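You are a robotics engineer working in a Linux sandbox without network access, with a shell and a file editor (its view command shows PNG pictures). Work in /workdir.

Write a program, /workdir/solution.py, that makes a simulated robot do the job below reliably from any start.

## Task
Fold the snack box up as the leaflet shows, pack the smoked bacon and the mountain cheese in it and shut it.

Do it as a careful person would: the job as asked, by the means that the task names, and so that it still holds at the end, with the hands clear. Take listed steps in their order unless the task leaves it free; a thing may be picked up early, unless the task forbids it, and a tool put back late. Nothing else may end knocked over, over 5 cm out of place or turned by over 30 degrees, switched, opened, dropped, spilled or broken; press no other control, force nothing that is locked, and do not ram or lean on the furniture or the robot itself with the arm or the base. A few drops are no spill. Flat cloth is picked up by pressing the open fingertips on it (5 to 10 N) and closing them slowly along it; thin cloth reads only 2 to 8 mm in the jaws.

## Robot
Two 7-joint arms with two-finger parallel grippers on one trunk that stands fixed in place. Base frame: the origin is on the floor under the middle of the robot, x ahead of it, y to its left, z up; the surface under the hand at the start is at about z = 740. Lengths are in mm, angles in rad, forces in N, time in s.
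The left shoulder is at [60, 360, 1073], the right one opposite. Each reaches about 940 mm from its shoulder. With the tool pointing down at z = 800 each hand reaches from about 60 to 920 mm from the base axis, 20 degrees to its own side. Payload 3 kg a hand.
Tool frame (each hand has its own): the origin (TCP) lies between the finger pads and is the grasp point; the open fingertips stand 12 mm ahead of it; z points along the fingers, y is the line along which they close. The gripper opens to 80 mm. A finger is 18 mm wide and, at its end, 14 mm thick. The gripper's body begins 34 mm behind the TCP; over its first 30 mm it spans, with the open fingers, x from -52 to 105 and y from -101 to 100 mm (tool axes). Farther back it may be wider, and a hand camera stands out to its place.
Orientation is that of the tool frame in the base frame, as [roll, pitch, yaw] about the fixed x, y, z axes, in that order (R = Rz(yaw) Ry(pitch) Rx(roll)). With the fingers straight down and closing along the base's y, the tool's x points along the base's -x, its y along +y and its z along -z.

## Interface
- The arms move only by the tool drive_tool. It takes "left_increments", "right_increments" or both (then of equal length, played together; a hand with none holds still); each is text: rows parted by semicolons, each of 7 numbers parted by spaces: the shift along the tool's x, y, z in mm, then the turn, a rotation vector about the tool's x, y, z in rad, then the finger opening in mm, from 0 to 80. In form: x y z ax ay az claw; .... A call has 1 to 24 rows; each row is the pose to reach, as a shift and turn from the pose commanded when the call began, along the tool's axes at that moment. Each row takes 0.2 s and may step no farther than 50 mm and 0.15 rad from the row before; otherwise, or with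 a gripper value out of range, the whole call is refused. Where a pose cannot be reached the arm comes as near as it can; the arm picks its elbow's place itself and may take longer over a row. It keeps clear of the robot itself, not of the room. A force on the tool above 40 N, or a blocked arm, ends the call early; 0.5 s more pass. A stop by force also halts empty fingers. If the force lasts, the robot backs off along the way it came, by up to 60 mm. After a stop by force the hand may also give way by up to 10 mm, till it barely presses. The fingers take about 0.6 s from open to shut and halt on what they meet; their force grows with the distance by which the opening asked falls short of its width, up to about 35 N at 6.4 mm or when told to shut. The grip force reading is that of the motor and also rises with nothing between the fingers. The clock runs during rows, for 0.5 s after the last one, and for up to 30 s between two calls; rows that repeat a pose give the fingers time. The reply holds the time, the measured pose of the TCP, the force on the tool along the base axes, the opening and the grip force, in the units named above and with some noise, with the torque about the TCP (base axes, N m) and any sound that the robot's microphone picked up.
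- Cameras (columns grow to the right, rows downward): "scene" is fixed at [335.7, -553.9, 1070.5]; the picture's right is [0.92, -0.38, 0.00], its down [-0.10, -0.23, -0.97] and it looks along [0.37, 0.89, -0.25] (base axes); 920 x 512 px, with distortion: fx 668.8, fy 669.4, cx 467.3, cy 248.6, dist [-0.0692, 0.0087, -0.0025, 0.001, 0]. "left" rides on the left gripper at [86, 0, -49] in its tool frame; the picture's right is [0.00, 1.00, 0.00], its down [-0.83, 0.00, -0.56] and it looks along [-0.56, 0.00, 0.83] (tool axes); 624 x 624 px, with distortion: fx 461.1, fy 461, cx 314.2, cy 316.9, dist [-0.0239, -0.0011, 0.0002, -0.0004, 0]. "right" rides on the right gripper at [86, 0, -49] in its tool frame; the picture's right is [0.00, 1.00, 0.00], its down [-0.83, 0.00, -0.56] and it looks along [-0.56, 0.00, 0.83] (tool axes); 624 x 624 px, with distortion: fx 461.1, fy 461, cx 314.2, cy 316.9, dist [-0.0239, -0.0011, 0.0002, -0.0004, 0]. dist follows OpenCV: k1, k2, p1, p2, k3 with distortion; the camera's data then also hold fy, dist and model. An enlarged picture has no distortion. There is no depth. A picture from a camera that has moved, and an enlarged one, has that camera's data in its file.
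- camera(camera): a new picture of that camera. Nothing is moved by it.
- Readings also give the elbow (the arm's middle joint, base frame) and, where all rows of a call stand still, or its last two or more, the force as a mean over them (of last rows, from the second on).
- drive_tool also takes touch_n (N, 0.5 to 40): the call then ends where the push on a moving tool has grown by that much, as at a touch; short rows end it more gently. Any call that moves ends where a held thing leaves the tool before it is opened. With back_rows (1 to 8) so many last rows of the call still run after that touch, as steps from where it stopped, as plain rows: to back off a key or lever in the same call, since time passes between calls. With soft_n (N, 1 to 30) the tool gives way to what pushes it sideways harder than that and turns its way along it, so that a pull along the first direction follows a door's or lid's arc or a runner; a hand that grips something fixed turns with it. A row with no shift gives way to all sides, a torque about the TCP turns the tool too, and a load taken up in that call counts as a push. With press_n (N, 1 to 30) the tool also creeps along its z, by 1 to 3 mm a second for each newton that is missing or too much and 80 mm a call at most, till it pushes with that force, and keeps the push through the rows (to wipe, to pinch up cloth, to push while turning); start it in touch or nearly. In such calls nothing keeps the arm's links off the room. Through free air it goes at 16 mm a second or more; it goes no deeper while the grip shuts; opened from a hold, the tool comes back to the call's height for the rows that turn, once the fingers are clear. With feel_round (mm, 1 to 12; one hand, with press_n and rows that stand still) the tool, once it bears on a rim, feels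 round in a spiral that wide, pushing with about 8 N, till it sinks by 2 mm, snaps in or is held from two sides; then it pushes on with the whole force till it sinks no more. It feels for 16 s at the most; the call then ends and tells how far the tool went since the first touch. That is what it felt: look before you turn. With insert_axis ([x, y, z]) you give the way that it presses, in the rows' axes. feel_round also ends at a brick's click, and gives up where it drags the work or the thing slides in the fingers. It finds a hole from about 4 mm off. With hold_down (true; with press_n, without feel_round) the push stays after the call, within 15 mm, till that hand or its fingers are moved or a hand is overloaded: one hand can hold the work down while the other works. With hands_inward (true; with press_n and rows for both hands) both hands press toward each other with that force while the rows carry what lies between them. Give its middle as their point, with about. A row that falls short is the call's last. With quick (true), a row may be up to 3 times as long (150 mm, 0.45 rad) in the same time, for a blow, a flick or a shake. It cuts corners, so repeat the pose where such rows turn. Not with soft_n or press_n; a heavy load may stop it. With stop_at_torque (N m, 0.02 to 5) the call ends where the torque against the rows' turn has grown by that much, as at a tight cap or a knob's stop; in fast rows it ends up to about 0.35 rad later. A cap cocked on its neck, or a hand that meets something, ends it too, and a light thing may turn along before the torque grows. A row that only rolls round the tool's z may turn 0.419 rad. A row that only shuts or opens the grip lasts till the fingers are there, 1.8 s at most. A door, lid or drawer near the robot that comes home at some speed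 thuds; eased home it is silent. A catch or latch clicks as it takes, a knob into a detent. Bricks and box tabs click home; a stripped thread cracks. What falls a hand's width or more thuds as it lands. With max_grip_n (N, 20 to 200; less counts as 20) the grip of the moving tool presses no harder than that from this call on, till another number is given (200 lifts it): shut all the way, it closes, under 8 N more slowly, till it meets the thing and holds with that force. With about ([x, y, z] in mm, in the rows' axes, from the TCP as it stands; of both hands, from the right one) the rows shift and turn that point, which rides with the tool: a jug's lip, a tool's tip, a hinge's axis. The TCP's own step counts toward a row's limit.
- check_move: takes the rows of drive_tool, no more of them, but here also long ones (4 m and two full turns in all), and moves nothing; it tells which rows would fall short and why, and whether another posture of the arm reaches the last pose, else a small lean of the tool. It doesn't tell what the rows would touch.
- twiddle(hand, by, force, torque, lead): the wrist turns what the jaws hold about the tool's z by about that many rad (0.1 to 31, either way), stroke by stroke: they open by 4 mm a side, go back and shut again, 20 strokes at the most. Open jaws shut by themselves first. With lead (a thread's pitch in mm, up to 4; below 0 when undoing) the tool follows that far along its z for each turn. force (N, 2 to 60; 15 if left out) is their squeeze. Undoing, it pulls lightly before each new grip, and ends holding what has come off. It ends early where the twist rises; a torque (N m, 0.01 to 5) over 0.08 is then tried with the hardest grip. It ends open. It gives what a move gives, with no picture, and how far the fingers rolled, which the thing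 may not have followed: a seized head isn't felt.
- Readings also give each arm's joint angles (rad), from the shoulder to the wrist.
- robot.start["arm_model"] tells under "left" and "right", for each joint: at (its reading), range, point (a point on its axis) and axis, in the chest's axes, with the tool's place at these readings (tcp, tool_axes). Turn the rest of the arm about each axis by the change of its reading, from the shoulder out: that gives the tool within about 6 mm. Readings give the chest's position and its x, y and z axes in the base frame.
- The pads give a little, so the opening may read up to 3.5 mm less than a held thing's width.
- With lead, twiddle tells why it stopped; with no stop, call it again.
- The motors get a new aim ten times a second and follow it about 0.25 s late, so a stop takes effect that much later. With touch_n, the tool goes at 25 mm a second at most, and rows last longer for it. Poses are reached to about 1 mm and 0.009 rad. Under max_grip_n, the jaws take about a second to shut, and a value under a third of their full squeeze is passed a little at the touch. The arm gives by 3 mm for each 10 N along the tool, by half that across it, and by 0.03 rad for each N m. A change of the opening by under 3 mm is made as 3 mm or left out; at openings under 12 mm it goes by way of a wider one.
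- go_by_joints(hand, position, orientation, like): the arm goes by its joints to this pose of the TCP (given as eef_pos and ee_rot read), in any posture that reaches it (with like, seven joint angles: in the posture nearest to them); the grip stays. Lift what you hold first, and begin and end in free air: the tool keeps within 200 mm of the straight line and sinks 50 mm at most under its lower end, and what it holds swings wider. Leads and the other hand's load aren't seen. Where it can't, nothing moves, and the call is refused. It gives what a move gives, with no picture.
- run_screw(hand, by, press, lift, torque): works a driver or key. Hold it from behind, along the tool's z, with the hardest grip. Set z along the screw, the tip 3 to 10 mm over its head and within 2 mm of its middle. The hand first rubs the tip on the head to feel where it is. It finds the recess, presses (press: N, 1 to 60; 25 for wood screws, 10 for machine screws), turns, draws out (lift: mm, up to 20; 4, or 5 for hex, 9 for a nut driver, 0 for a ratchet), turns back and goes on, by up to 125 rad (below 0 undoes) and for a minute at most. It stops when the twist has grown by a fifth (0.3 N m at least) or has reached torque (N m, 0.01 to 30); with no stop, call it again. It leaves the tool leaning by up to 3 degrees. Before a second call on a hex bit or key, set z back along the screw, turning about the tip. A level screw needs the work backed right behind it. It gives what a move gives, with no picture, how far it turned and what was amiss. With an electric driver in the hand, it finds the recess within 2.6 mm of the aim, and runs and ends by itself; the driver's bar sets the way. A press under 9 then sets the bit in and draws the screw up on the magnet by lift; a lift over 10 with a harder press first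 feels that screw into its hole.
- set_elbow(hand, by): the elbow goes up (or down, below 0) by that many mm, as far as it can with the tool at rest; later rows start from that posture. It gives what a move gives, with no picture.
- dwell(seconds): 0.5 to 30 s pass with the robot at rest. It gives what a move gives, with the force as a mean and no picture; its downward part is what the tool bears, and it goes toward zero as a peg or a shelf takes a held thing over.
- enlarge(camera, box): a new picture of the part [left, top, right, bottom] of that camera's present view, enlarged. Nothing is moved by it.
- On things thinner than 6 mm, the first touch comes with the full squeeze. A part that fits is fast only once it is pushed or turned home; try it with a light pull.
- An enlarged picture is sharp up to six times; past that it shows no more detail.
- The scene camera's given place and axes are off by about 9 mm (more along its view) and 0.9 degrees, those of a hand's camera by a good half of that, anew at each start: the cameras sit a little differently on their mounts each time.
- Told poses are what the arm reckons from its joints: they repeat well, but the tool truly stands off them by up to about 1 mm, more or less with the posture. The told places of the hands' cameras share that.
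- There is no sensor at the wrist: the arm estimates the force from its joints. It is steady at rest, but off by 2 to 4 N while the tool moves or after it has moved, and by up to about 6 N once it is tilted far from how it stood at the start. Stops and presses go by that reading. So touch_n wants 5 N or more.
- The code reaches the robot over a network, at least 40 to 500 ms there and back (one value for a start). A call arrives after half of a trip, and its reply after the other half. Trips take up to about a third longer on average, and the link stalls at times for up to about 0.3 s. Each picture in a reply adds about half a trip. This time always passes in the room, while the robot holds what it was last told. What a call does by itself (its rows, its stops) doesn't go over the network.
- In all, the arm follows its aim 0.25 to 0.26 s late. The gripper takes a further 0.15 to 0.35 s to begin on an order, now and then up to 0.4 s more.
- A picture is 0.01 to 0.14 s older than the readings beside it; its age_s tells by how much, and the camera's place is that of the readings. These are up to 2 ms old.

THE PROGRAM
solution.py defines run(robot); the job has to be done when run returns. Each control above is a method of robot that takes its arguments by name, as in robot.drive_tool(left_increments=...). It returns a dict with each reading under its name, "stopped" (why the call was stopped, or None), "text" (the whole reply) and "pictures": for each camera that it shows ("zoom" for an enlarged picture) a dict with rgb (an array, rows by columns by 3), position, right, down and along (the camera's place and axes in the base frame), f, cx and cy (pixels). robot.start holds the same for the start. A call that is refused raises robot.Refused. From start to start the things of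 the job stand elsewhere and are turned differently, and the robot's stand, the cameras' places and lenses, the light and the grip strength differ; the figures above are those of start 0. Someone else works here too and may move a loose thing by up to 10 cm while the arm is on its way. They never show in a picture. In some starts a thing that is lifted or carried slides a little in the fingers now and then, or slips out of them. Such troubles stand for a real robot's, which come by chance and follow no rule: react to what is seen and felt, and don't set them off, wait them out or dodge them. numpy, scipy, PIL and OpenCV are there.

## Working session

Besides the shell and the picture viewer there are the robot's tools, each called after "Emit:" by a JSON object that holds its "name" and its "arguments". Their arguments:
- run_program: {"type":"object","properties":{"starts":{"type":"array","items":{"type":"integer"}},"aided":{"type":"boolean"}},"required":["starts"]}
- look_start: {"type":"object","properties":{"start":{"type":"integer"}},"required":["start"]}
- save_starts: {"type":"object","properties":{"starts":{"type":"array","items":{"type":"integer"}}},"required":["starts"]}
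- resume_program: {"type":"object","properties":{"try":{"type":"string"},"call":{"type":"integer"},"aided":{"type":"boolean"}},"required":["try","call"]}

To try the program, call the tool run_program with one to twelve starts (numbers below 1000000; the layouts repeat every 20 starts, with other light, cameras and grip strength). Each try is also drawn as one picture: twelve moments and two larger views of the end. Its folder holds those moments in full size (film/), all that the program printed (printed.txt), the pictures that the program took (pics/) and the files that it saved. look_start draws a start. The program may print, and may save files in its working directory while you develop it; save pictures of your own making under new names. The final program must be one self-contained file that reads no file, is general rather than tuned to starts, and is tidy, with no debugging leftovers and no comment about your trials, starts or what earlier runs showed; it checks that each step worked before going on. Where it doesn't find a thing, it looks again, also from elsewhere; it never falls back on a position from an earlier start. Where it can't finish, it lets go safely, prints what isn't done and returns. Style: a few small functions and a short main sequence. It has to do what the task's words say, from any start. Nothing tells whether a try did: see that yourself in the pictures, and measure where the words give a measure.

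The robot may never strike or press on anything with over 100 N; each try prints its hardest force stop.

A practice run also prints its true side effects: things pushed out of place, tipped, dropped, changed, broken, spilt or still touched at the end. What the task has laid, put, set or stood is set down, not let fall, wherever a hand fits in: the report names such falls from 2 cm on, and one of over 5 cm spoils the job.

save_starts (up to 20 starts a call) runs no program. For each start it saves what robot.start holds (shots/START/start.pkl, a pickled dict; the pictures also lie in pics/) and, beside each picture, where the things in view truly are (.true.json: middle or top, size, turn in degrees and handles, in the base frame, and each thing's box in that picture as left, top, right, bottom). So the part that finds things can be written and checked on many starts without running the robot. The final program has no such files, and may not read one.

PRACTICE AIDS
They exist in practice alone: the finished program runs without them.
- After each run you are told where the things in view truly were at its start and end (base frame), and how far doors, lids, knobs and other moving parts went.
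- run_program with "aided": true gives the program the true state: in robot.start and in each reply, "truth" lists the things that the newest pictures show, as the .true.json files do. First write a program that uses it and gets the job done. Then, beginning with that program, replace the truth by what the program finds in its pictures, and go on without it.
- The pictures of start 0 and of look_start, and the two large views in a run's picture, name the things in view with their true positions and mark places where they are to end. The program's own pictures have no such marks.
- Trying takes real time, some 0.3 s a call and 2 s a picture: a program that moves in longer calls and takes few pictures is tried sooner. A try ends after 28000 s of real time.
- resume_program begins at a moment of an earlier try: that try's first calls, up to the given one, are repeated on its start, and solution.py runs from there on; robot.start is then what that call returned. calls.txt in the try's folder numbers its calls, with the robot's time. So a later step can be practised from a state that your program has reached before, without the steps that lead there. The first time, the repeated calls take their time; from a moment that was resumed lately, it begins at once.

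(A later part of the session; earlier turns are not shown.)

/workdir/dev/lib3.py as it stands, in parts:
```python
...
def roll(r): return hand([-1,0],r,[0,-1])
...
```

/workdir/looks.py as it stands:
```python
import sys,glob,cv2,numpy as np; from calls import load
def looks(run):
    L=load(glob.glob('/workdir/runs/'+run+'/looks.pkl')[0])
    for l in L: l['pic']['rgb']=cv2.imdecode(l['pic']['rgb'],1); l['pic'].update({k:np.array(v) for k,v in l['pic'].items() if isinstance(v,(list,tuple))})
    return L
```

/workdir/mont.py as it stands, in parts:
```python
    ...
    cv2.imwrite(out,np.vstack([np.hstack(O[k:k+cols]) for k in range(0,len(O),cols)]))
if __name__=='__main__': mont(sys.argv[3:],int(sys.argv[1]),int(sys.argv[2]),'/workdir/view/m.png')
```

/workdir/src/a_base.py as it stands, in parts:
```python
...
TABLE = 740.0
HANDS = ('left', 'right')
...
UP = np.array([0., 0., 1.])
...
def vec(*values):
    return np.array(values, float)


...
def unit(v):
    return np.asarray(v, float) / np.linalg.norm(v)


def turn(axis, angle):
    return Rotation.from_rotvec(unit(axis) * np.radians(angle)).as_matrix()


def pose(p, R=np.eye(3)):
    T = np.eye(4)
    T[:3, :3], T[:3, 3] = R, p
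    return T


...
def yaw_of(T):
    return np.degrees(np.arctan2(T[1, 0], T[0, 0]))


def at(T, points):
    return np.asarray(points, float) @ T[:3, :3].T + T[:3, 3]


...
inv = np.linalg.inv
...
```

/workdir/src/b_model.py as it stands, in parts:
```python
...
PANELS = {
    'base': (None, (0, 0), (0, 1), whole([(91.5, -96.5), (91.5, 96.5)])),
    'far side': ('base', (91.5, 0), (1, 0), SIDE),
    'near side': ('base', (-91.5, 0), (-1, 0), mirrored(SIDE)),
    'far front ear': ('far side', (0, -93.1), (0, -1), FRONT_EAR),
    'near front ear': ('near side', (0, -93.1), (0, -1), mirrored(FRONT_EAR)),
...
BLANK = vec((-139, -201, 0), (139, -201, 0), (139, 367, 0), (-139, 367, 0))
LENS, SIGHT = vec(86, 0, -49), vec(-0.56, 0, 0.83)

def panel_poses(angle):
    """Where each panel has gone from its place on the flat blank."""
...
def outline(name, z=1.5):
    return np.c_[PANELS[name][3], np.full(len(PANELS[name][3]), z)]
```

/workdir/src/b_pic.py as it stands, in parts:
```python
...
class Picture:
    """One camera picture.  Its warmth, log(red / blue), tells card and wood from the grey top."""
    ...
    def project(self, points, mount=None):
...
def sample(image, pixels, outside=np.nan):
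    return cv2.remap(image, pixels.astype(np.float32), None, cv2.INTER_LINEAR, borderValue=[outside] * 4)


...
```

Emit:
{"name": "resume_program", "arguments": {"try": "058_start3", "call": 199, "aided": true}}

```text
start 3: the program ran to its end; ended at 591 s after 83 calls; force stops 0; side effects: none; picture: runs/059_start3/film.png
truly, at the start (base frame, mm): snack box middle [662.0, 243.0, 741.0], turned 53.0 degrees; smoked bacon middle [642.0, -59.0, 757.0], turned -4.0 degrees; snack box inside top [660.0, 244.0, 743.0], turned 53.0 degrees; mountain cheese middle [637.0, -151.0, 757.0], turned -4.0 degrees; snack box back wall middle [565.0, 316.0, 741.0], turned to 0.0 degrees (shut 90.0, open 0.0); snack box left back ear middle [496.0, 223.0, 741.0], turned to 0.0 degrees (shut 90.0, open 0.0); snack box lid middle [474.0, 385.0, 741.0], turned to -0.0 degrees (shut 90.0, open 0.0); snack box right back ear middle [636.0, 407.0, 741.0], turned to 0.0 degrees (shut 90.0, open 0.0); snack box left side middle [592.0, 150.0, 741.0], turned to 0.0 degrees (shut 90.0, open 0.0); snack box left lid wing middle [407.0, 303.0, 741.0], turned to 0.0 degrees (shut 90.0, open 0.0); snack box right side middle [732.0, 335.0, 741.0], turned to -0.0 degrees (shut 90.0, open 0.0); picnic board middle [639.0, -105.0, 744.0], turned -4.0 degrees; snack box right lid wing middle [535.0, 472.0, 741.0], turned to 0.0 degrees (shut 90.0, open 0.0); snack box front wall middle [758.0, 169.0, 741.0], turned to -0.0 degrees (shut 90.0, open 0.0); snack box lid flap middle [385.0, 453.0, 741.0], turned to -0.0 degrees (shut 90.0, open 0.0); snack box left front ear middle [689.0, 76.0, 741.0], turned to 0.0 degrees (shut 90.0, open 0.0)
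truly, at the end (base frame, mm): snack box middle [554.0, 108.0, 741.0], turned -1.0 degrees; snack box inside top [554.0, 110.0, 743.0], turned -1.0 degrees; picnic board middle [640.0, -104.0, 744.0], turned -4.0 degrees; snack box lid middle [554.0, 113.0, 788.0], turned to 91.4 degrees (shut 90.0, open 0.0); snack box wall top middle [553.0, 14.0, 790.0], turned to 89.7 degrees (shut 90.0, open 0.0); snack box back wall middle [555.0, 205.0, 766.0], turned to 89.4 degrees (shut 90.0, open 0.0); snack box front wall middle [553.0, 11.0, 766.0], turned to 89.4 degrees (shut 90.0, open 0.0); snack box left back ear middle [491.0, 202.0, 766.0], turned to 89.5 degrees (shut 90.0, open 0.0); snack box inner wall middle [554.0, 18.0, 766.0], turned to 89.4 degrees (shut 90.0, open 0.0); snack box lid flap middle [554.0, 22.0, 767.0], turned to 88.7 degrees (shut 90.0, open 0.0); snack box left lid wing middle [467.0, 111.0, 769.0], turned to 87.7 degrees (shut 90.0, open 0.0); snack box right lid wing middle [642.0, 110.0, 769.0], turned to 87.7 degrees (shut 90.0, open 0.0); snack box left side middle [463.0, 109.0, 766.0], turned to 89.2 degrees (shut 90.0, open 0.0); snack box right side middle [646.0, 107.0, 766.0], turned to 89.2 degrees (shut 90.0, open 0.0); leaflet middle [959.0, 289.0, 873.0], turned -82.0 degrees
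truly, parts that move: snack box back wall turns from 90 (shut) to 0 (open) degrees: 0 at the start, -0.2 to 90.5 on the way, 89.4 at the end; snack box left back ear turns from 90 (shut) to 0 (open) degrees: 0 at the start, -22.3 to 143.7 on the way, 89.5 at the end; snack box lid turns from 90 (shut) to 0 (open) degrees: -0 at the start, -0 to 91.4 on the way, 91.4 at the end; snack box right back ear turns from 90 (shut) to 0 (open) degrees: 0 at the start, -11.6 to 144.5 on the way, 89.5 at the end; snack box left side turns from 90 (shut) to 0 (open) degrees: 0 at the start, -0.1 to 144.2 on the way, 89.2 at the end; snack box left lid wing turns from 90 (shut) to 0 (open) degrees: 0 at the start, -0.7 to 149.1 on the way, 87.7 at the end; snack box right side turns from 90 (shut) to 0 (open) degrees: -0 at the start, -0 to 140.1 on the way, 89.2 at the end; snack box right lid wing turns from 90 (shut) to 0 (open) degrees: 0 at the start, 0 to 143.9 on the way, 87.7 at the end
442 c5 #0 moved [-0.4 -0.2  0. ] fs=89 ns=89 ffe=90 nfe=90 fbe=83 nbe=83 fw=89 wt=89 iw=90 fw=84 nw=87 f=62
    raised [None, 16.6, 43.3, 83.7, 87.1] [554.0, 112.0, 744.0] [-0.7  2.  -1.8] [0.7 0.9 8.9]
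478 c22 #2 moved [0.4 0.8 0.1] bw=30 l=3
    rest [None, 3.4, 62.6, 83.7, 87.1] [554.0, 112.0, 741.0] [ 0.1 -1.2 -0.1] [ 0.3  2.8 -0.9]
480 c27 #3 moved [ 0.1  0.1 -0. ] bw=24
  c29 pack/drive stopped in row 4 (right hand): the held thing left the tool
packing the bacon: stopped in row 4 (right hand): the held thing left the tool; the commanded pose is now the measured one
    lifted [44.7, 8.0, 63.5, 83.7, 87.1] [554.0, 115.0, 741.0] [ 2.4  1.8 -1.1] [-0.8  1.3  0.4]
    lifted [63.4, 12.3, 63.4, 83.7, 87.1] [554.0, 115.0, 741.0] [ 2.3  1.5 -0.1] [-0.6  1.7  0.5]
    lifted [82.7, 13.5, 63.4, 83.7, 87.1] [554.0, 115.0, 741.0] [ 0.3  1.3 -0.8] [-0.9  1.5  0.7]
    down [83.3, 10.9, None, 83.7, 87.1] [554.0, 115.0, 741.0] [0.5 1.6 0.9] [-1.4  1.1  0.5]
    stood [90.5, 45.8, 63.1, 85.4, 87.1] [554.0, 113.0, 741.0] [1.1 5.1 1.1] [-1.2 -1.8  0.7]
591 c83 #9 moved [ 0.4 -4.   0. ] fbe=90 nbe=90 bw=89 l=91 fw=88 f=89
The box is folded, packed and shut.
```

```bash
cd /workdir; cat > /tmp/s3.py <<'E'
import sys; sys.path.insert(0,'/workdir')
from looks import *
L=looks(sys.argv[1]); idx=eval(sys.argv[2]); ims=[]; W=int(sys.argv[3]); C=int(sys.argv[4])
for i in idx:
    l=L[i]; im=cv2.resize(l['pic']['rgb'][...,::-1],(W,W),interpolation=cv2.INTER_AREA); cv2.putText(im,'%d %s %s'%(i,l['hand'][0],','.join(l['names'])[:20] or l['tag']),(3,14),0,.5,(0,255,0),1); ims.append(im)
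while len(ims)%C: ims.append(ims[0]*0)
cv2.imwrite('/workdir/view/m.png',np.vstack([np.hstack(ims[i:i+C]) for i in range(0,len(ims),C)]))
E
python /tmp/s3.py 058_start0 'range(2,42)' 240 8
```

```text
(no output)
```

View /workdir/view/m.png

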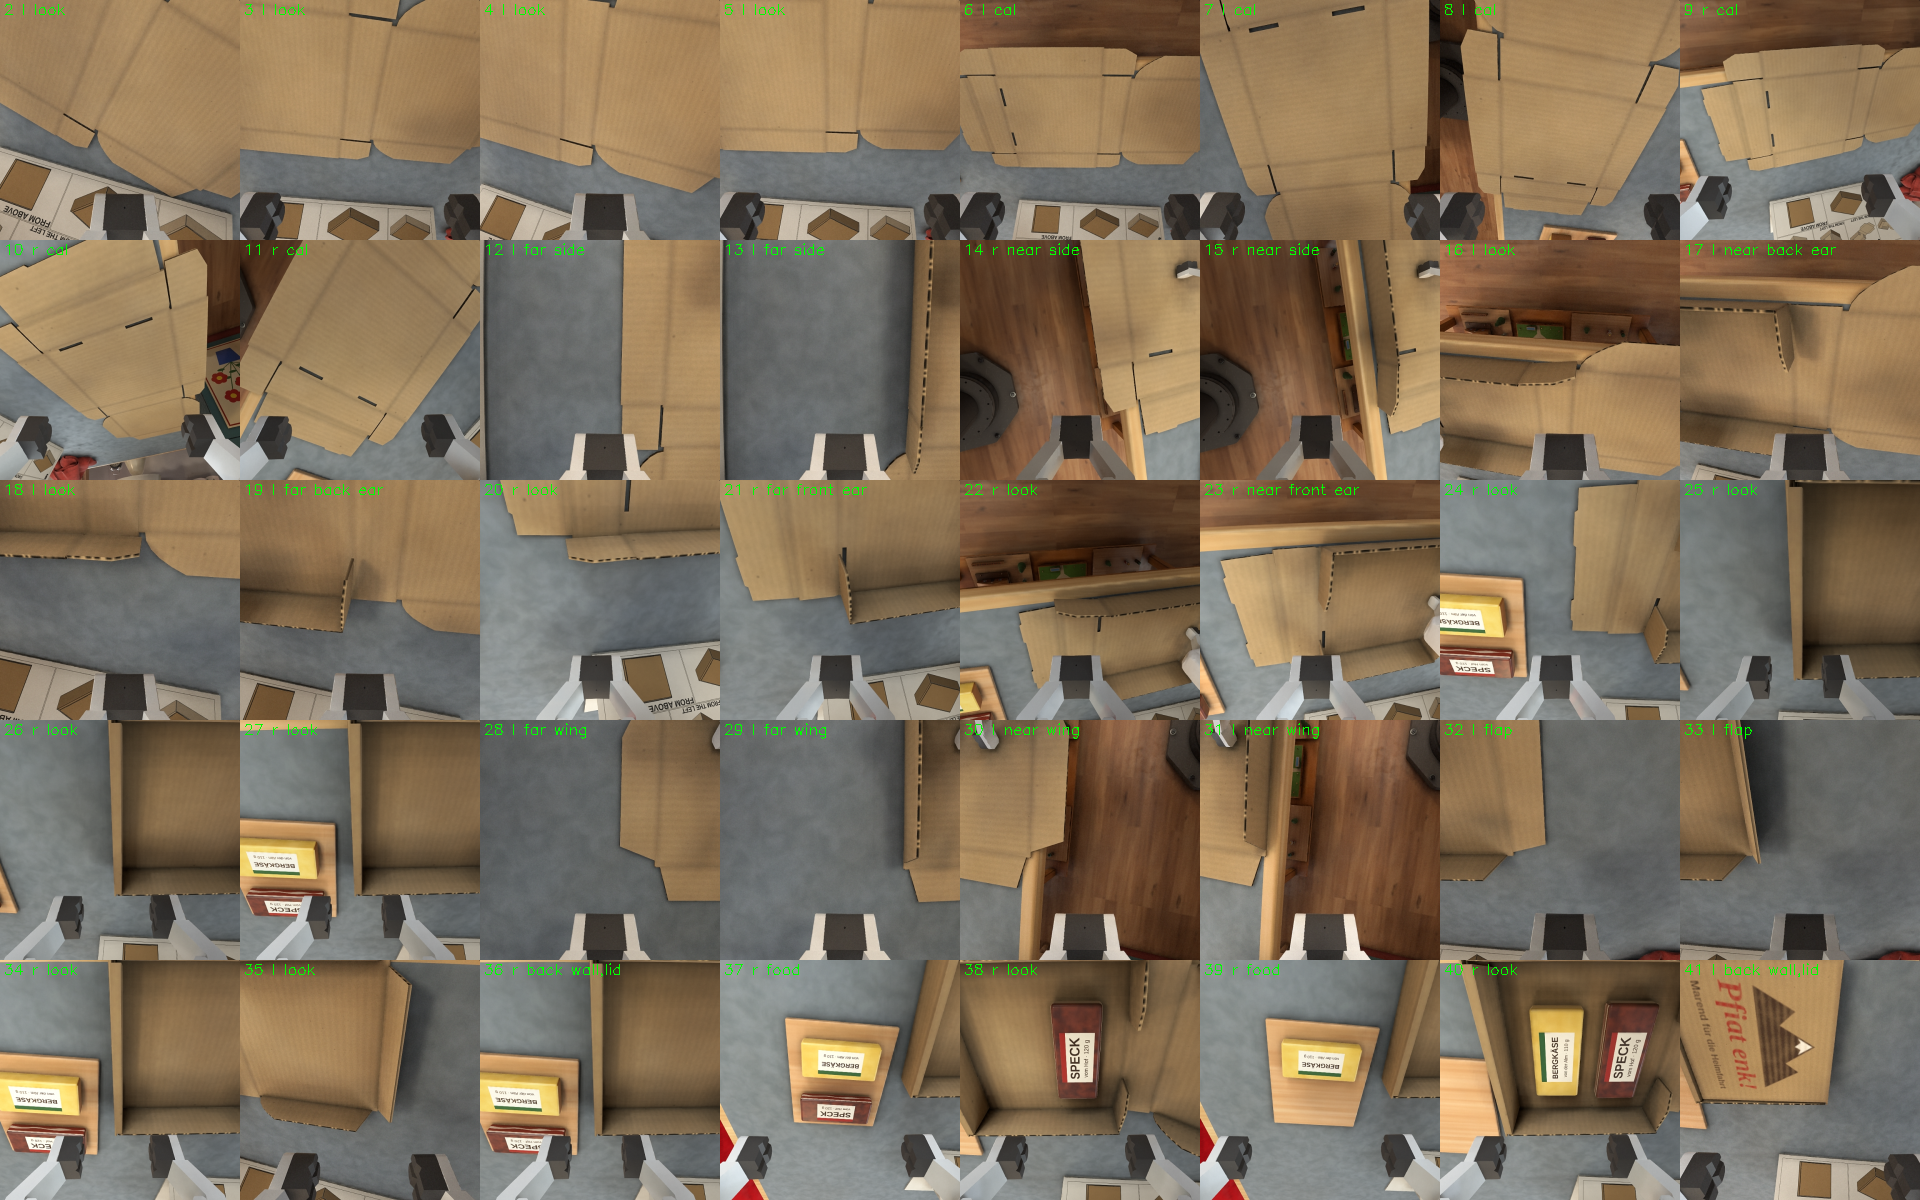

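```bash
cd /workdir; cat > /tmp/s4.py <<'E'
import sys; sys.path.insert(0,'/workdir')
from looks import *
exec(open('/workdir/src/a_base.py').read()+open('/workdir/src/b_model.py').read()+open('/workdir/src/b_pic.py').read())
np.set_printoptions(precision=2,suppress=True,linewidth=200)
for r,e in (('058_start0',461),('058_start12',305),('058_start3',454),('058_start6',458),('058_start8',313)):
    L=looks(r)
    for l in L[:2]:
        P=Picture(l['pic']); ch=np.dstack([P.log[...,0]-P.log[...,1],P.log[...,1]-P.log[...,2],P.log[...,1]])
        def st(pts):
            v=sample(ch,P.project(np.array(pts,float))[None])[0]; v=v[~np.isnan(v[:,0])]
            return np.median(v,0) if len(v) else None
        out={'card':st(at(L[1]['frame'],[(u,v,3) for u in range(-80,80,9) for v in range(-180,100,9)])),'rim':st([(e+9,y,740) for y in range(-300,100,5)]),'floor':st([(e-50,y,740) for y in range(-300,300,5)]),'grey':st([(e+35,y,740) for y in range(-300,100,5)])}
        T=l['truth']
        for n,q in (('board',[(x,y,4) for x in (-68,68) for y in range(-80,80,9)]),('bacon',[(x,y,9) for x in (-48,48) for y in range(-15,15,3)]),('cheese',[(x,y,9) for x in (-43,43) for y in range(-15,15,3)])):
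            if n in T and l['hand']=='right': out[n]=st(at(pose(T[n]['centre'],turn(UP,T[n]['yaw'])),q))
        print(r[4:],l['hand'][0],' '.join('%s %s'%(k,v) for k,v in out.items()))
E
python /tmp/s4.py; python /tmp/s3.py 058_start0 '[13,17,25,38]' 480 4
```

```text
start0 l card [0.19 0.33 5.18] rim [0.25 0.4  5.24] floor [0.38 0.36 4.46] grey [-0.03  0.    4.98]
start0 r card [0.17 0.32 5.02] rim [0.18 0.34 5.32] floor [0.38 0.4  4.14] grey [-0.06 -0.01  4.98] board [0.1  0.18 4.93] bacon [0.28 0.3  5.05] cheese [0.19 0.52 5.19]
start12 l card [0.21 0.3  4.91] rim [0.21 0.31 5.15] floor [0.34 0.22 3.82] grey [-0.02 -0.03  4.8 ]
start12 r card [0.21 0.3  4.85] rim [0.23 0.35 5.15] floor [0.3  0.21 3.92] grey [-0.02 -0.02  4.86] board [0.28 0.35 5.04] bacon [0.6  0.19 4.11] cheese [0.2  0.7  5.28]
start3 l card [0.13 0.28 4.99] rim [0.17 0.37 5.1 ] floor [0.3  0.35 4.19] grey [-0.11 -0.06  4.8 ]
start3 r card [-0.06 -0.02  4.84] rim [0.14 0.32 5.22] floor [0.31 0.36 3.9 ] grey [-0.13 -0.07  4.88] board [0.05 0.13 4.65] bacon [0.23 0.07 4.21] cheese [0.06 0.27 4.88]
start6 l card [0.15 0.29 4.77] rim [0.16 0.35 5.05] floor [0.29 0.35 4.48] grey [-0.09 -0.04  4.69]
start6 r card [0.12 0.25 4.8 ] rim [0.15 0.34 5.14] floor [0.29 0.33 4.3 ] grey [-0.11 -0.05  4.8 ] board [0.11 0.19 4.82] bacon [0.33 0.25 4.72] cheese [0.13 0.63 5.33]
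start8 l card [0.17 0.27 5.01] rim [0.19 0.28 5.27] floor [0.37 0.32 3.94] grey [-0.05 -0.06  4.94]
start8 r card [0.2  0.31 4.89] rim [0.22 0.35 5.18] floor [0.39 0.36 3.98] grey [-0.03 -0.03  4.87] board [0.28 0.35 5.  ] bacon [0.56 0.17 4.1 ] cheese [0.21 0.74 5.25]
```

View /workdir/view/m.png

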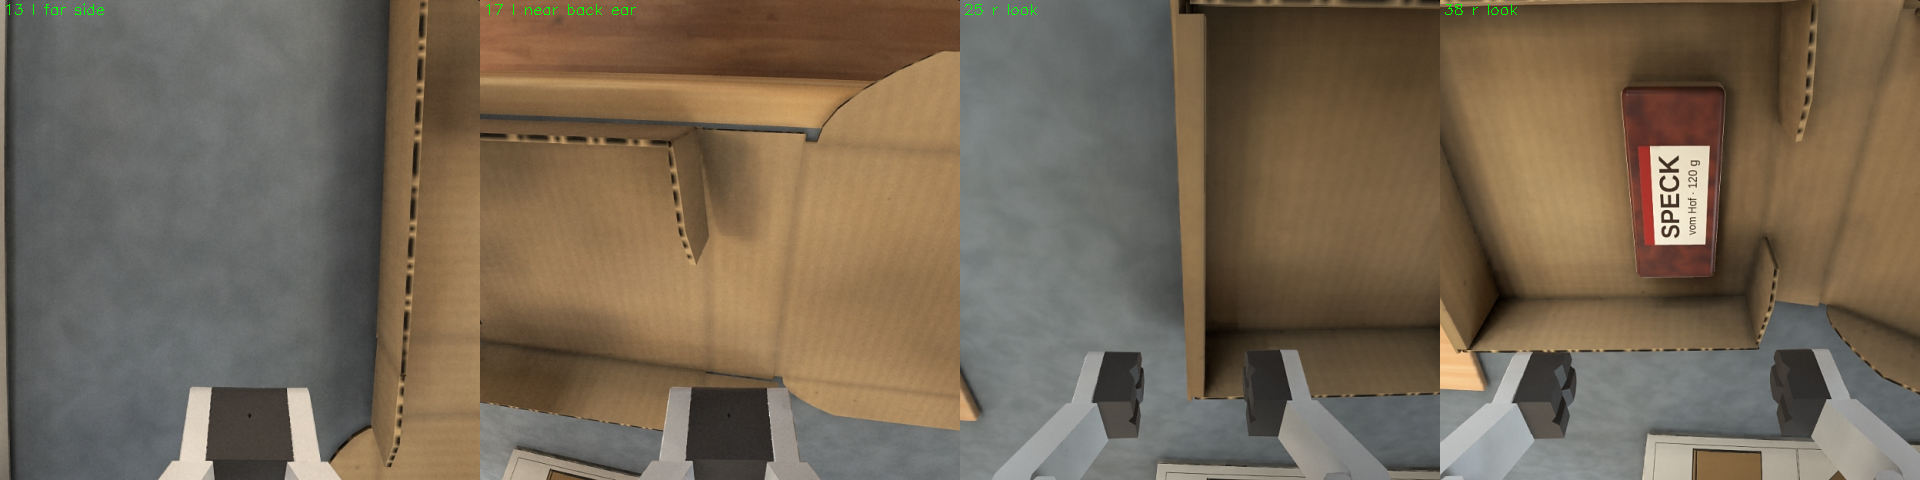

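```bash
cd /workdir; cat > src/b_pic.py <<'E'


# ---------------------------------------------------------------- pictures

class Picture:
    """One camera picture.  Its warmth, log(red / blue), tells card and wood from the grey top."""

    def __init__(self, data, mount=np.zeros(6)):
        self.data, self.mount = data, mount
        self.log = np.log(cv2.GaussianBlur(data['rgb'].astype(np.float32), (0, 0), 0.9) + 8)
        self.warmth = self.log[..., 0] - self.log[..., 2]
        layers = [c - cv2.GaussianBlur(c, (0, 0), 5) for c in (1.5 * self.warmth, self.log[..., 1])]
        self.slopes = np.dstack([cv2.Sobel(c, -1, *d, scale=1 / 8) for c in layers for d in ((1, 0), (0, 1))])

    def camera(self):
        """The camera's pose, corrected by how it truly sits on its mount."""
        d, m = self.data, self.mount
        told = pose(d['position'], np.c_[d['right'], d['down'], d['along']])
        return told @ pose(m[:3], Rotation.from_rotvec(np.radians(m[3:])).as_matrix())

    def project(self, points):
        d, p = self.data, at(inv(self.camera()), points)
        x, y = np.clip(np.moveaxis(p[..., :2] / np.maximum(p[..., 2:], 1), -1, 0), -2, 2)
        k1, k2, p1, p2, _ = d['dist']
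        r = np.minimum(x * x + y * y, 2)
        gain = 1 + k1 * r + k2 * r * r
        return np.stack([d['cx'] + d['f'] * (x * gain + 2 * p1 * x * y + p2 * (r + 2 * x * x)),
                         d['cy'] + d['fy'] * (y * gain + 2 * p2 * x * y + p1 * (r + 2 * y * y))], -1)

    def contrast(self, pixels, normals, reach):
        """How sharply the picture changes along each normal, from -reach to reach pixels."""
        line = pixels[:, None] + np.arange(-reach, reach + 1)[:, None] * normals[:, None]
        slopes = sample(self.slopes, line, 0).reshape(len(pixels), -1, 2, 2)
        by_card = sample(cv2.dilate(self.warmth, np.ones((7, 7))), line, 0) > 0.25
        return np.linalg.norm(np.einsum('nscd,nd->nsc', slopes, normals), axis=2) * by_card


def sample(image, pixels, outside=np.nan):
    return cv2.remap(image, pixels.astype(np.float32), None, cv2.INTER_LINEAR, borderValue=[outside] * 4)


def grid(xs, ys, z=0):
    return np.stack(np.broadcast_arrays(xs[:, None], ys, TABLE + z), -1)


def table_edge(pictures):
    """The x of the table's front edge, which lies a rim's width before the grey top begins."""
    xs, votes = np.arange(220., 620), 0
    for picture in pictures:
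        warmth = sample(picture.warmth, picture.project(grid(xs, np.arange(-400., 600, 4))))
        votes = votes + ((warmth[:-16] > 0.3) & (warmth[8:-8] < 0.2) & (warmth[16:] < 0.2)).sum(1)
    return xs[np.convolve(votes, np.ones(7), 'same').argmax()] + 4 - 17
E
cat > src/b_trk.py <<'E'


# ---------------------------------------------------------------- following the box by its edges

NAMES = list(PANELS)


def blank_map():
    """The number of the panel at each half millimetre of the flat blank, or -1."""
    numbers = np.full((1200, 600), -1, np.int16)
    for k, name in enumerate(NAMES):
        cv2.fillPoly(numbers, [np.int32(2 * (outline(name)[:, :2] + (150, 220)))], k)
    return numbers


def panel_at(points, numbers=blank_map()):
    column, row = np.int32(np.clip(2 * (points[:, :2] + (150, 220)), 0, (599, 1199))).T
    return numbers[row, column]


def edge_points():
    """Points along both faces' edges: panel, the panel that hinges there, place, way out of the panel."""
    rows = []
    for k, name in enumerate(NAMES):
        corners = outline(name)
        for a, b in zip(corners, np.roll(corners, -1, 0)):
            n = int(np.linalg.norm(b - a) / 4)
            for s in (np.arange(n) + 0.5) / max(n, 1):
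                p, out = a + s * (b - a), np.cross(unit(b - a), UP)
                inner, outer = panel_at(vec(p - out, p + out))
                out, beside = (out, outer) if inner == k else (-out, inner)
                hinge = max(k, beside) if beside >= 0 else 0
                rows += [(k, hinge, *p[:2], z, *out) for z in ((0,) if hinge else (0, 3))]
    rows = np.array(rows)
    return rows[:, 0].astype(int), rows[:, 1].astype(int), rows[:, 2:5], rows[:, 5:]


OWNER, HINGE, SPOT, OUT = edge_points()


def carried_by(name):
    """The numbers of a panel and of all that hang on it."""
    return [NAMES.index(name)] + [k for child in NAMES if PANELS[child][0] == name for k in carried_by(child)]


def placed(frame, angle, chosen):
    """Where the chosen edge points are, and how their panels are turned."""
    T = (frame @ np.array(list(panel_poses(angle).values())))[OWNER[chosen]]
    return np.einsum('nij,nj->ni', T[:, :3, :3], SPOT[chosen]) + T[:, :3, 3], T[:, :3, :3]


def seen_edges(picture, frame, angle, panels=range(len(NAMES))):
    """The edge points in sight: their numbers, pixels, normals in the picture and weights."""
    bent = vec(90, *[angle[name] for name in NAMES[1:]])[HINGE] > 50
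    chosen = np.flatnonzero(np.isin(OWNER, panels) & bent)
    points, R = placed(frame, angle, chosen)
    eye = picture.camera()[:3, 3]
    sight = np.einsum('nij,ni->nj', R, eye - points)
    face, rim = sight[:, 2] * (SPOT[chosen, 2] - 1.5) > 0, (sight * OUT[chosen]).sum(1) > 0
    pixels = picture.project(points)
    along = picture.project(points + np.einsum('nij,nj->ni', R, np.cross(UP, OUT[chosen]))) - pixels
    length = np.linalg.norm(along, axis=1)
    seen = (face | rim) & (pixels > 6).all(1) & (pixels < (618, FINGER_ROW)).all(1)
    for k, T in enumerate(panel_poses(angle).values()):
        a, b = at(inv(frame @ T), eye) - 1.5 * UP, at(inv(frame @ T), points) - 1.5 * UP
        crossing = a + (b - a) * (a[2] / (a[2] - b[:, 2] + 1e-9))[:, None]
        seen &= (OWNER[chosen] == k) | (a[2] * b[:, 2] > 0) | (panel_at(crossing) != k)
    weights = np.where(face & rim, 0.3, 1) * np.minimum(length / np.median(length), 1)
    return chosen[seen], pixels[seen], (along[:, ::-1] * (1, -1) / length[:, None])[seen], weights[seen]


def likeness(contrast):
    return contrast ** 2 / (contrast ** 2 + 0.04 ** 2)


def nudged(frame, x, y, yaw, about=(0, 0, 0)):
    R = turn(UP, yaw)
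    return frame @ pose(vec(x, y, 0) + about - R @ about, R)


def search_pose(picture, frame, angle, panels, span):
    """The frame, within span mm, that lays the most edge points on edges of the picture."""
    chosen, pixels, normals, weights = seen_edges(picture, frame, angle, panels)
    if len(chosen) < 15:
        return frame
    middle = at(inv(frame), placed(frame, angle, chosen)[0].mean(0))
    shift = [((picture.project(placed(nudged(frame, *d, middle), angle, chosen)[0]) - pixels) * normals).sum(1)
             for d in np.diag((1, 1, 0.4))]
    steps = np.arange(-span, span + 0.1, span / 12)
    moves = np.stack(np.meshgrid(steps, steps, steps), -1).reshape(-1, 3)
    fit = cv2.dilate(likeness(picture.contrast(pixels, normals, 90)), np.ones((1, 3)))
    hits = fit[np.arange(len(fit)), np.clip(np.rint(moves @ shift).astype(int) + 90, 0, 180)]
    best = moves[np.argmax(hits @ weights - 0.5 * np.linalg.norm(moves, axis=1))]
    return nudged(frame, *best * (1, 1, 0.4), middle)


def search_angle(picture, frame, angle, name):
    """The angle of one hinge at which its panels' edges fit best."""
    def score(a):
        chosen, pixels, normals, weights = seen_edges(picture, frame, {**angle, name: a}, carried_by(name))
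        fit = likeness(picture.contrast(pixels, normals, 1).max(1)) @ weights - 0.4 * weights.sum() if len(chosen) else 0
        return fit - min(abs(a - angle[name]) / 10, 2)

    return max([angle[name], *range(-40 if 'ear' in name else 0, 112, 2)], key=score)


def matches(picture, frame, angle, reach):
    """Pairs each edge point in sight with the sharpest change of the picture near it."""
    chosen, pixels, normals, weights = seen_edges(picture, frame, angle)
    if not len(chosen):
        return chosen, pixels, normals, weights
    contrast = picture.contrast(pixels, normals, reach + 1)
    inner, before, after = contrast[:, 1:-1], contrast[:, :-2], contrast[:, 2:]
    offsets = np.arange(-reach, reach + 1)
    peaks = likeness(inner) * (inner >= np.maximum(before, after)) * np.exp(-0.5 * (offsets / reach) ** 2)
    best = np.arange(len(chosen)), peaks.argmax(1)
    bow = np.maximum(2 * inner[best] - before[best] - after[best], 1e-6)
    offset = offsets[best[1]] + np.clip((after[best] - before[best]) / (2 * bow), -0.5, 0.5)
    return chosen, pixels + offset[:, None] * normals, normals, weights * peaks[best]


def misfit(picture, frame, angle, pairs):
    chosen, pixels, normals, weights = pairs
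    miss = ((picture.project(placed(frame, angle, chosen)[0]) - pixels) * normals).sum(1)
    return np.sqrt(weights) * miss / np.sqrt(1 + np.abs(miss))


def track(picture, frame, angle, names=(), span=12):
    """The box's frame and hinge angles in a picture, and the share of its edges that are found.
    The hinges in names may stand at any angle; all else is near where it was."""
    angle, loose = dict(angle), [k for name in names for k in carried_by(name)]
    frame = search_pose(picture, frame, angle, [k for k in range(len(NAMES)) if k not in loose], span)
    for name in names:
        angle[name] = search_angle(picture, frame, angle, name)
    bent = [name for name in NAMES if abs(angle[name]) > 4]
    leeway = vec(4, 4, 1.5, *[3] * len(bent))

    def state(x):
        return nudged(frame, *x[:3]), {**angle, **{name: angle[name] + d for name, d in zip(bent, x[3:])}}

    x = leeway * 0
    for reach in (5, 3, 2):
        pairs = matches(picture, *state(x), reach)
        x = least_squares(lambda x: np.r_[misfit(picture, *state(x), pairs), 2 * x / leeway], x,
                          x_scale=leeway, max_nfev=6).x
    return (*state(x), pairs[3].sum() / max(seen_edges(picture, *state(x))[3].sum(), 20))


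def calibrate(pictures, frame):
    """Finds how both cameras sit on their mounts, and the blank's frame, from pictures of the flat blank."""
    flat, x = dict.fromkeys(NAMES, 0), np.zeros(15)
    pairs = [matches(p, track(p, frame, flat, span=24)[0], flat, 3) for _, p in pictures]

    def misfits(x):
        for hand, picture in pictures:
            picture.mount = x[3:].reshape(2, 6)[HANDS.index(hand)]
        return np.concatenate([misfit(p, nudged(frame, *x[:3]), flat, found) for (_, p), found in zip(pictures, pairs)]
                              + [x[3:] / np.tile((3, 3, 3, 0.5, 0.5, 0.5), 2)])

    for reach in (4, 3, 2):
        x = least_squares(misfits, x, max_nfev=12).x
        misfits(x)
        pairs = [matches(p, nudged(frame, *x[:3]), flat, reach) for _, p in pictures]
    return dict(zip(HANDS, x[3:].reshape(2, 6))), nudged(frame, *x[:3])
E
sed -i 's/^LENS, SIGHT = vec(86, 0, -49), vec(-0.56, 0, 0.83)/LENS, SIGHT = vec(86, 0, -49), vec(-0.56, 0, 0.83)\nFINGER_ROW = 495    # a hand camera sees its own fingers below this row/' src/b_model.py
cat > ev.py <<'E'
import sys,time; sys.path.insert(0,'/workdir')
from looks import *
exec(''.join(open('/workdir/src/%s.py'%n).read() for n in ('a_base','b_model','b_pic','b_trk')))
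np.set_printoptions(precision=1,suppress=True,linewidth=200)
ab=lambda n:''.join(w[0] for w in n.split())+('g' if 'wing' in n else '')
def err(F,G,q=(0,0,0)): return np.r_[(at(F,q)-at(G,q))[:2],yaw_of(inv(G)@F)]
def cal(L):
    C=[l for l in L if l['tag']=='cal'][:6]; P=[(l['hand'],Picture(l['pic'])) for l in C]
    m,F=calibrate(P,nudged(C[0]['frame'],5,-4,1)); return m,F,C,P
def draw(P,F,A,W=624):
    im=P.data['rgb'][...,::-1].copy(); c,px,n,w=seen_edges(P,F,A)
    for p,k in zip(px,w): cv2.circle(im,tuple(np.int32(p*16)),18,(0,255,0) if k>.5 else (255,0,255),-1,cv2.LINE_AA,4)
    return cv2.resize(im,(W,W),interpolation=cv2.INTER_AREA)
if __name__=='__main__':
  for r in sys.argv[1:]:
    L=looks(r); t=time.time(); m,F,C,P=cal(L)
    print(r,'%.1fs'%(time.time()-t),'L',m['left'],'R',m['right'],'frame err',err(F,C[-1]['frame']),[round(track(p,F,dict.fromkeys(NAMES,0))[2],2) for _,p in P],'edge',[table_edge([Picture(l['pic'],m[l['hand']])]) for l in L[:2]])
E
python ev.py 058_start0 058_start3 058_start6 058_start8 058_start12 055_start0 057_start8
```

```text
058_start0 2.3s L [ 3.5 -3.3 10.  -0.2 -0.8  0.2] R [ 4.5 -0.6 -5.5 -0.5  0.2  1. ] frame err [-1.   2.  -0.7] [np.float64(0.55), np.float64(0.62), np.float64(0.62), np.float64(0.82), np.float64(0.75), np.float64(0.73)] edge [np.float64(465.0), np.float64(461.0)]
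058_start3 2.1s L [ 1.9 -3.1 -3.5 -0.5  1.  -1.4] R [-1.7 -2.4  5.7 -1.3 -0.1 -1.6] frame err [-4.5 -0.8  1.7] [np.float64(0.54), np.float64(0.5), np.float64(0.5), np.float64(0.86), np.float64(0.78), np.float64(0.83)] edge [np.float64(462.0), np.float64(456.0)]
058_start6 1.9s L [ 1.1  0.2  2.6  0.1 -0.4  1. ] R [-0.8 -0.6 -1.1 -1.  -0.9  0.6] frame err [-0.1 -0.4 -1. ] [np.float64(0.89), np.float64(0.9), np.float64(0.85), np.float64(0.88), np.float64(0.85), np.float64(0.85)] edge [np.float64(462.0), np.float64(461.0)]
058_start8 1.7s L [-1.2  0.6  1.8 -0.3 -0.5  0.5] R [ 2.4 -4.1 -3.1  0.2 -0.2 -0.3] frame err [-0.1  0.6 -0.3] [np.float64(0.87), np.float64(0.87), np.float64(0.83), np.float64(0.88), np.float64(0.87), np.float64(0.91)] edge [np.float64(311.0), np.float64(312.0)]
058_start12 2.0s L [ 2.   3.8 -3.2  0.3 -0.5  0.5] R [-2.2  3.2  5.3 -0.6  0.1 -0.6] frame err [-1.3 -0.6 -0.1] [np.float64(0.89), np.float64(0.79), np.float64(0.81), np.float64(0.87), np.float64(0.83), np.float64(0.83)] edge [np.float64(311.0), np.float64(310.0)]
055_start0 2.0s L [ 4.4  1.1 10.8  0.7 -0.8 -1.4] R [ 1.6  1.1 -1.7 -0.5  0.4 -0.2] frame err [0.1 1.3 0.7] [np.float64(0.73), np.float64(0.57), np.float64(0.69), np.float64(0.75), np.float64(0.62), np.float64(0.41)] edge [np.float64(460.0), np.float64(461.0)]
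057_start8 1.7s L [-0.6  0.4  1.7 -0.3 -0.6  0.6] R [ 3.2 -4.6 -3.3  0.1 -0.3 -0.2] frame err [-0.1  0.4 -0.5] [np.float64(0.87), np.float64(0.87), np.float64(0.81), np.float64(0.88), np.float64(0.86), np.float64(0.9)] edge [np.float64(310.0), np.float64(312.0)]
```

```bash
cd /workdir; cat > /tmp/s5.py <<'E'
import sys; sys.path.insert(0,'/workdir')
from ev import *
ims=[]
for r in sys.argv[1:]:
    L=looks(r); m,F,C,P=cal(L); flat=dict.fromkeys(NAMES,0)
    print([np.r_[c['frame'][:2,3],yaw_of(c['frame'])] for c in C])
    ims.append(np.hstack([draw(p,F,flat,480) for _,p in (P[0],P[1],P[2],P[3])]))
cv2.imwrite('/workdir/view/m.png',np.vstack(ims))
E
python /tmp/s5.py 058_start3 058_start6
```

```text
[array([568.4, 254.2,   1.3]), array([568.4, 254.2,   1.3]), array([568.4, 254.2,   1.4]), array([568.4, 254.3,   1.4]), array([568.4, 254.1,   1.4]), array([568.4, 254.2,   1.4])]
[array([571.7, 110. ,   0.1]), array([571.7, 110. ,   0.1]), array([571.8, 110.1,   0.2]), array([571.8, 110.1,   0.2]), array([571.7, 109.9,   0.1]), array([571.7, 110.1,   0.1])]
```

View /workdir/view/m.png

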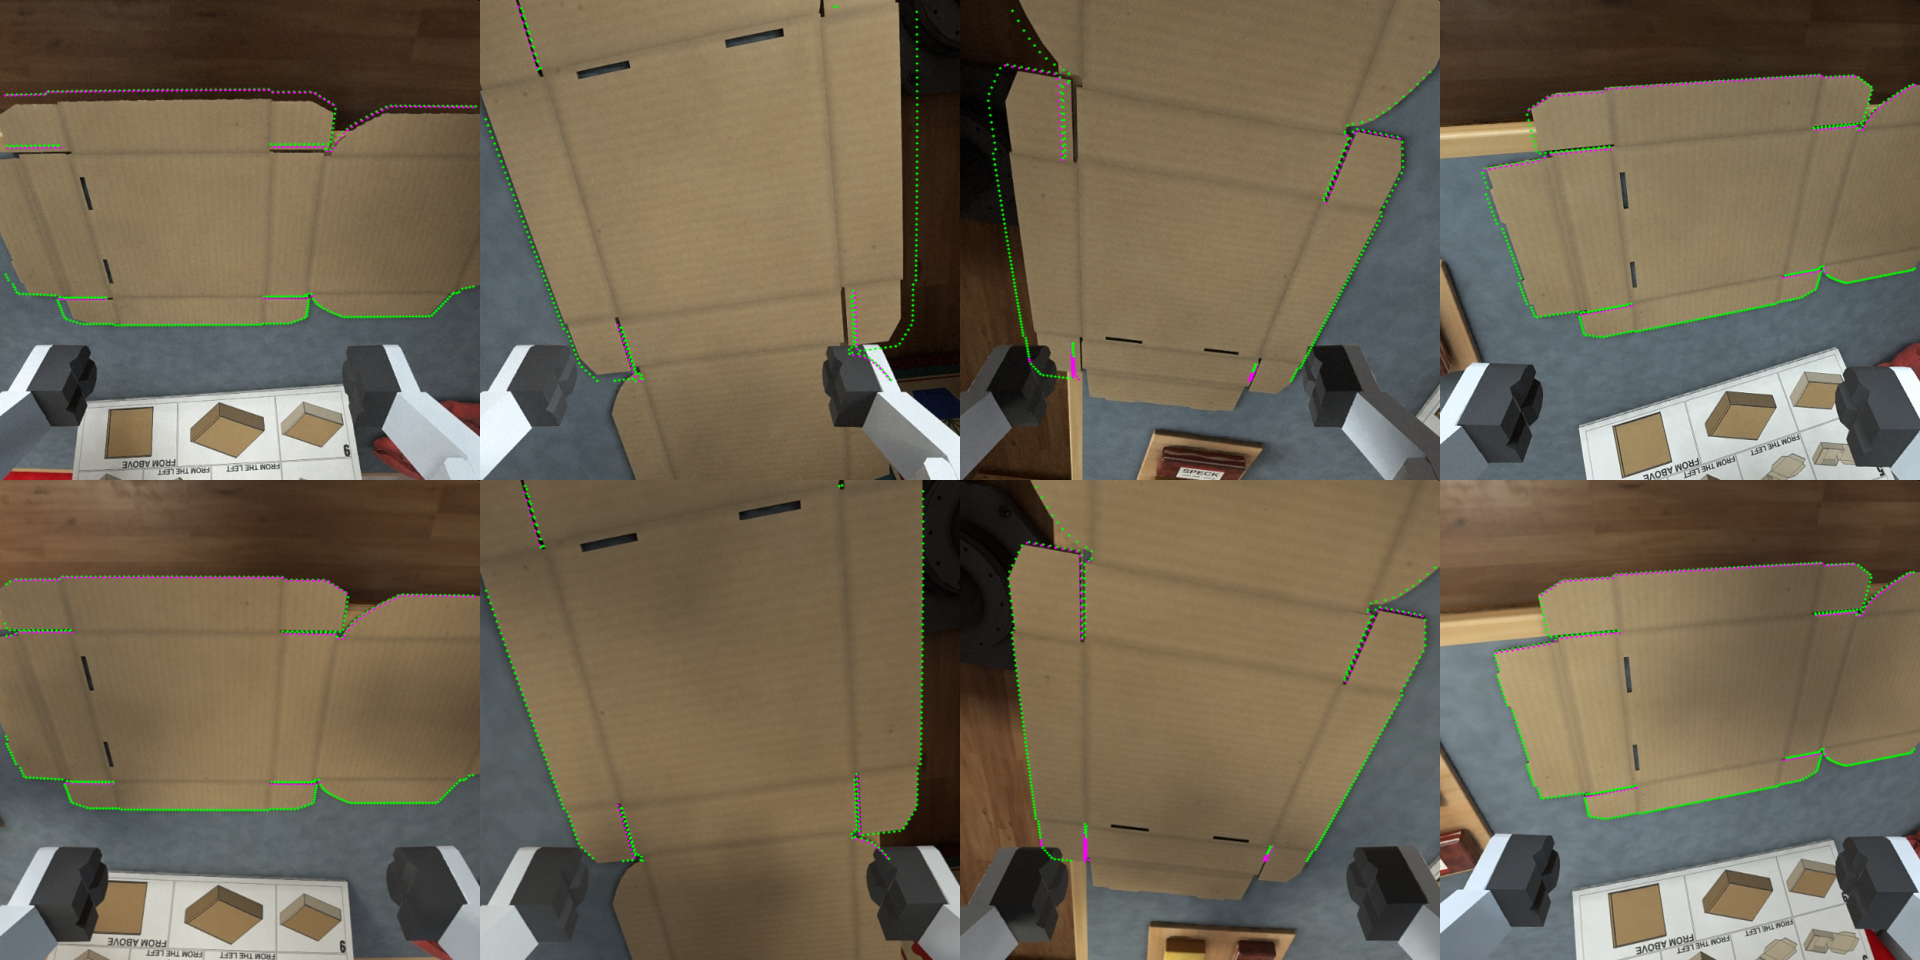

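```bash
cd /workdir; python - <<'E'
s=open('src/b_trk.py').read()
s=s.replace("span=24)[0], flat, 3)","span=24)[0], flat, 16)").replace("for reach in (4, 3, 2):\n        x = least_squares(misfits, x, max_nfev=12).x","for reach in (12, 8, 5, 3, 2, 2):\n        x = least_squares(misfits, x, max_nfev=12).x")
open('src/b_trk.py','w').write(s)
s=open('ev.py').read().replace("[round(track(p,F,dict.fromkeys(NAMES,0))[2],2) for _,p in P]","np.array([track(p,F,dict.fromkeys(NAMES,0))[2]*100 for _,p in P]).round()").replace("[table_edge([Picture(l['pic'],m[l['hand']])]) for l in L[:2]]","np.array([table_edge([Picture(l['pic'],m[l['hand']])]) for l in L[:2]])")
open('ev.py','w').write(s)
E
python ev.py 058_start0 055_start0 057_start0 058_start3 057_start3 058_start6 058_start8 058_start12
```

```text
058_start0 2.7s L [-0.  -0.3 13.5  0.6 -0.5 -0.4] R [ 2.4 -0.2 -7.7 -0.4  0.6  0.4] frame err [-0.5  0.6  0. ] [91. 90. 85. 90. 83. 88.] edge [461. 460.]
055_start0 2.6s L [-0.1 -0.8 13.4  0.6 -0.5 -0.4] R [ 2.3  0.6 -7.9 -0.3  0.6  0.4] frame err [-0.8  0.3 -0. ] [91. 89. 86. 89. 84. 86.] edge [461. 460.]
057_start0 2.6s L [-0.2 -1.  13.3  0.5 -0.5 -0.3] R [ 2.8 -0.4 -7.9 -0.4  0.6  0.4] frame err [-0.7  0.8 -0.1] [90. 87. 86. 88. 81. 90.] edge [461. 460.]
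058_start3 2.9s L [ 10.9   0.1 -13.4  -0.4  -0.8   0.7] R [ 1.9 -0.2  5.6 -1.3 -1.1  0.4] frame err [-1.7 -0.3 -0.7] [89. 86. 87. 89. 86. 89.] edge [458. 460.]
057_start3 2.9s L [ 11.7   0.3 -13.1  -0.4  -0.9   0.8] R [ 2.5 -0.1  5.3 -1.3 -1.2  0.5] frame err [-1.7 -0.1 -0.9] [89. 87. 86. 89. 87. 90.] edge [458. 460.]
058_start6 2.7s L [ 0.7  0.   2.5  0.1 -0.3  0.8] R [-1.5  0.6 -0.7 -0.9 -0.8  0.3] frame err [ 0.  -0.5 -0.7] [89. 91. 86. 88. 84. 85.] edge [462. 461.]
058_start8 2.5s L [-1.2  0.8  1.9 -0.3 -0.5  0.5] R [ 2.4 -4.  -3.   0.2 -0.2 -0.3] frame err [-0.1  0.7 -0.3] [87. 87. 83. 88. 87. 91.] edge [311. 312.]
058_start12 2.7s L [ 2.6  5.5 -3.6  0.4 -0.6  0.7] R [-1.4  3.5  5.4 -0.6 -0.1 -0.3] frame err [-1.  -1.  -0.4] [89. 83. 82. 87. 84. 84.] edge [311. 311.]
```

```bash
cd /workdir; cat > ev2.py <<'E'
from ev import *
rng=np.random.default_rng(0)
def one(L,m,i,noise=2):
    l=L[i]; P=Picture(l['pic'],m[l['hand']]); F0,A0=l['prior']; F0=nudged(F0,*rng.normal(size=3)*noise*vec(1,1,.25))
    t=time.time(); F,A,sh=track(P,F0,A0,l['names'] if len(l['names'])<5 else ()); t=time.time()-t
    c=seen_edges(P,F,A)[0]; q=at(inv(F),placed(F,A,c)[0].mean(0))*(1,1,0) if len(c) else vec(0,0,0)
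    vis=[n for n in NAMES[1:] if n in l['truth'] and (n in l['names'] and len(l['names'])<5 or abs(A[n]-l['angle'][n])>6)]
    return P,F,A,sh,err(F,l['frame'],q),err(F0,l['frame'],q),{ab(n):(round(A[n]),round(l['angle'][n])) for n in vis},t
if __name__=='__main__':
  for r in sys.argv[1:]:
    L=looks(r); m,F,C,P=cal(L); print('==',r); bad=[]; E=[]
    for i in range(2,len(L)):
        if L[i]['tag']=='cal': continue
        P,F,A,sh,e,e0,an,t=one(L,m,i); E.append(np.abs(e))
        if np.abs(e[:2]).max()>2.6 or abs(e[2])>1.3 or sh<.55 or any(abs(a-b)>4 for a,b in an.values()):
            print(i,L[i]['hand'][0],L[i]['tag'],'share %.2f'%sh,'err',e,'from',e0,an); bad.append(draw(P,F,A,380)); cv2.putText(bad[-1],str(i),(3,20),0,.7,(0,255,255),2)
    print(len(E),'median',np.median(E,0))
    bad=bad[:15]
    while len(bad)%5 or not bad: bad.append(np.zeros((380,380,3),'u1'))
    cv2.imwrite('/workdir/view/b_%s.png'%r,np.vstack([np.hstack(bad[i:i+5]) for i in range(0,len(bad),5)]))
E
(python ev2.py 058_start0 > /tmp/e1 2>&1 & python ev2.py 058_start8 > /tmp/e2 2>&1; wait); cat /tmp/e1 /tmp/e2
```

```text
<string>:426: RuntimeWarning: invalid value encountered in divide
== 058_start0
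3 l look share 0.14 err [-18.7  15.8   6.3] from [-25.   15.8   7.1] {}
13 l look share 0.69 err [-0.4 -3.2 -0.2] from [ 5.2 -3.4 -1.1] {'fs': (82, 82)}
15 r look share 0.64 err [-0.9  2.5 -0.1] from [-2.6 -1.6 -0.8] {'ns': (83, 84), 'nfe': (0, -8), 'nbe': (0, -8)}
25 r look share 0.60 err [-3.6 -0.8  0. ] from [-3.  -0.2  0.1] {'ns': (79, 89), 'nfe': (83, 90)}
26 r look share 0.76 err [-9.2 -0.9  0.1] from [-1.7  0.7  0.2] {'fs': (78, 89)}
28 l look share 0.87 err [0.5 0.4 0.4] from [-6.   0.   1.1] {'fwg': (8, 0)}
34 median [0.6 0.6 0.1]
<string>:426: RuntimeWarning: invalid value encountered in divide
== 058_start8
13 l look share 0.62 err [ 0.5 -2.2 -0.6] from [ 2.1 -2.1 -0.6] {'fs': (85, 85), 'ffe': (0, -10), 'fbe': (0, -10)}
18 r look share 0.86 err [-1.3  2.3 -0.2] from [-2.1 -0.3 -0.1] {'ns': (10, 3)}
23 l look share 0.78 err [ 1.   0.6 -0.5] from [-2.6  4.2  1. ] {'fbe': (78, 83)}
31 r look share 0.45 err [-6.4  0.8 -0.5] from [-6.6  0.1 -0.2] {'fs': (80, 89), 'ns': (79, 89), 'ffe': (83, 90)}
34 l look share 0.89 err [ 0.7  0.7 -0.2] from [-0.1  4.1  0. ] {'fwg': (6, 0)}
40 l look share 0.87 err [-2.   0.8 -0.5] from [ 4.5 -0.  -0.8] {'nwg': (7, 0)}
41 median [0.7 0.7 0.4]
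```

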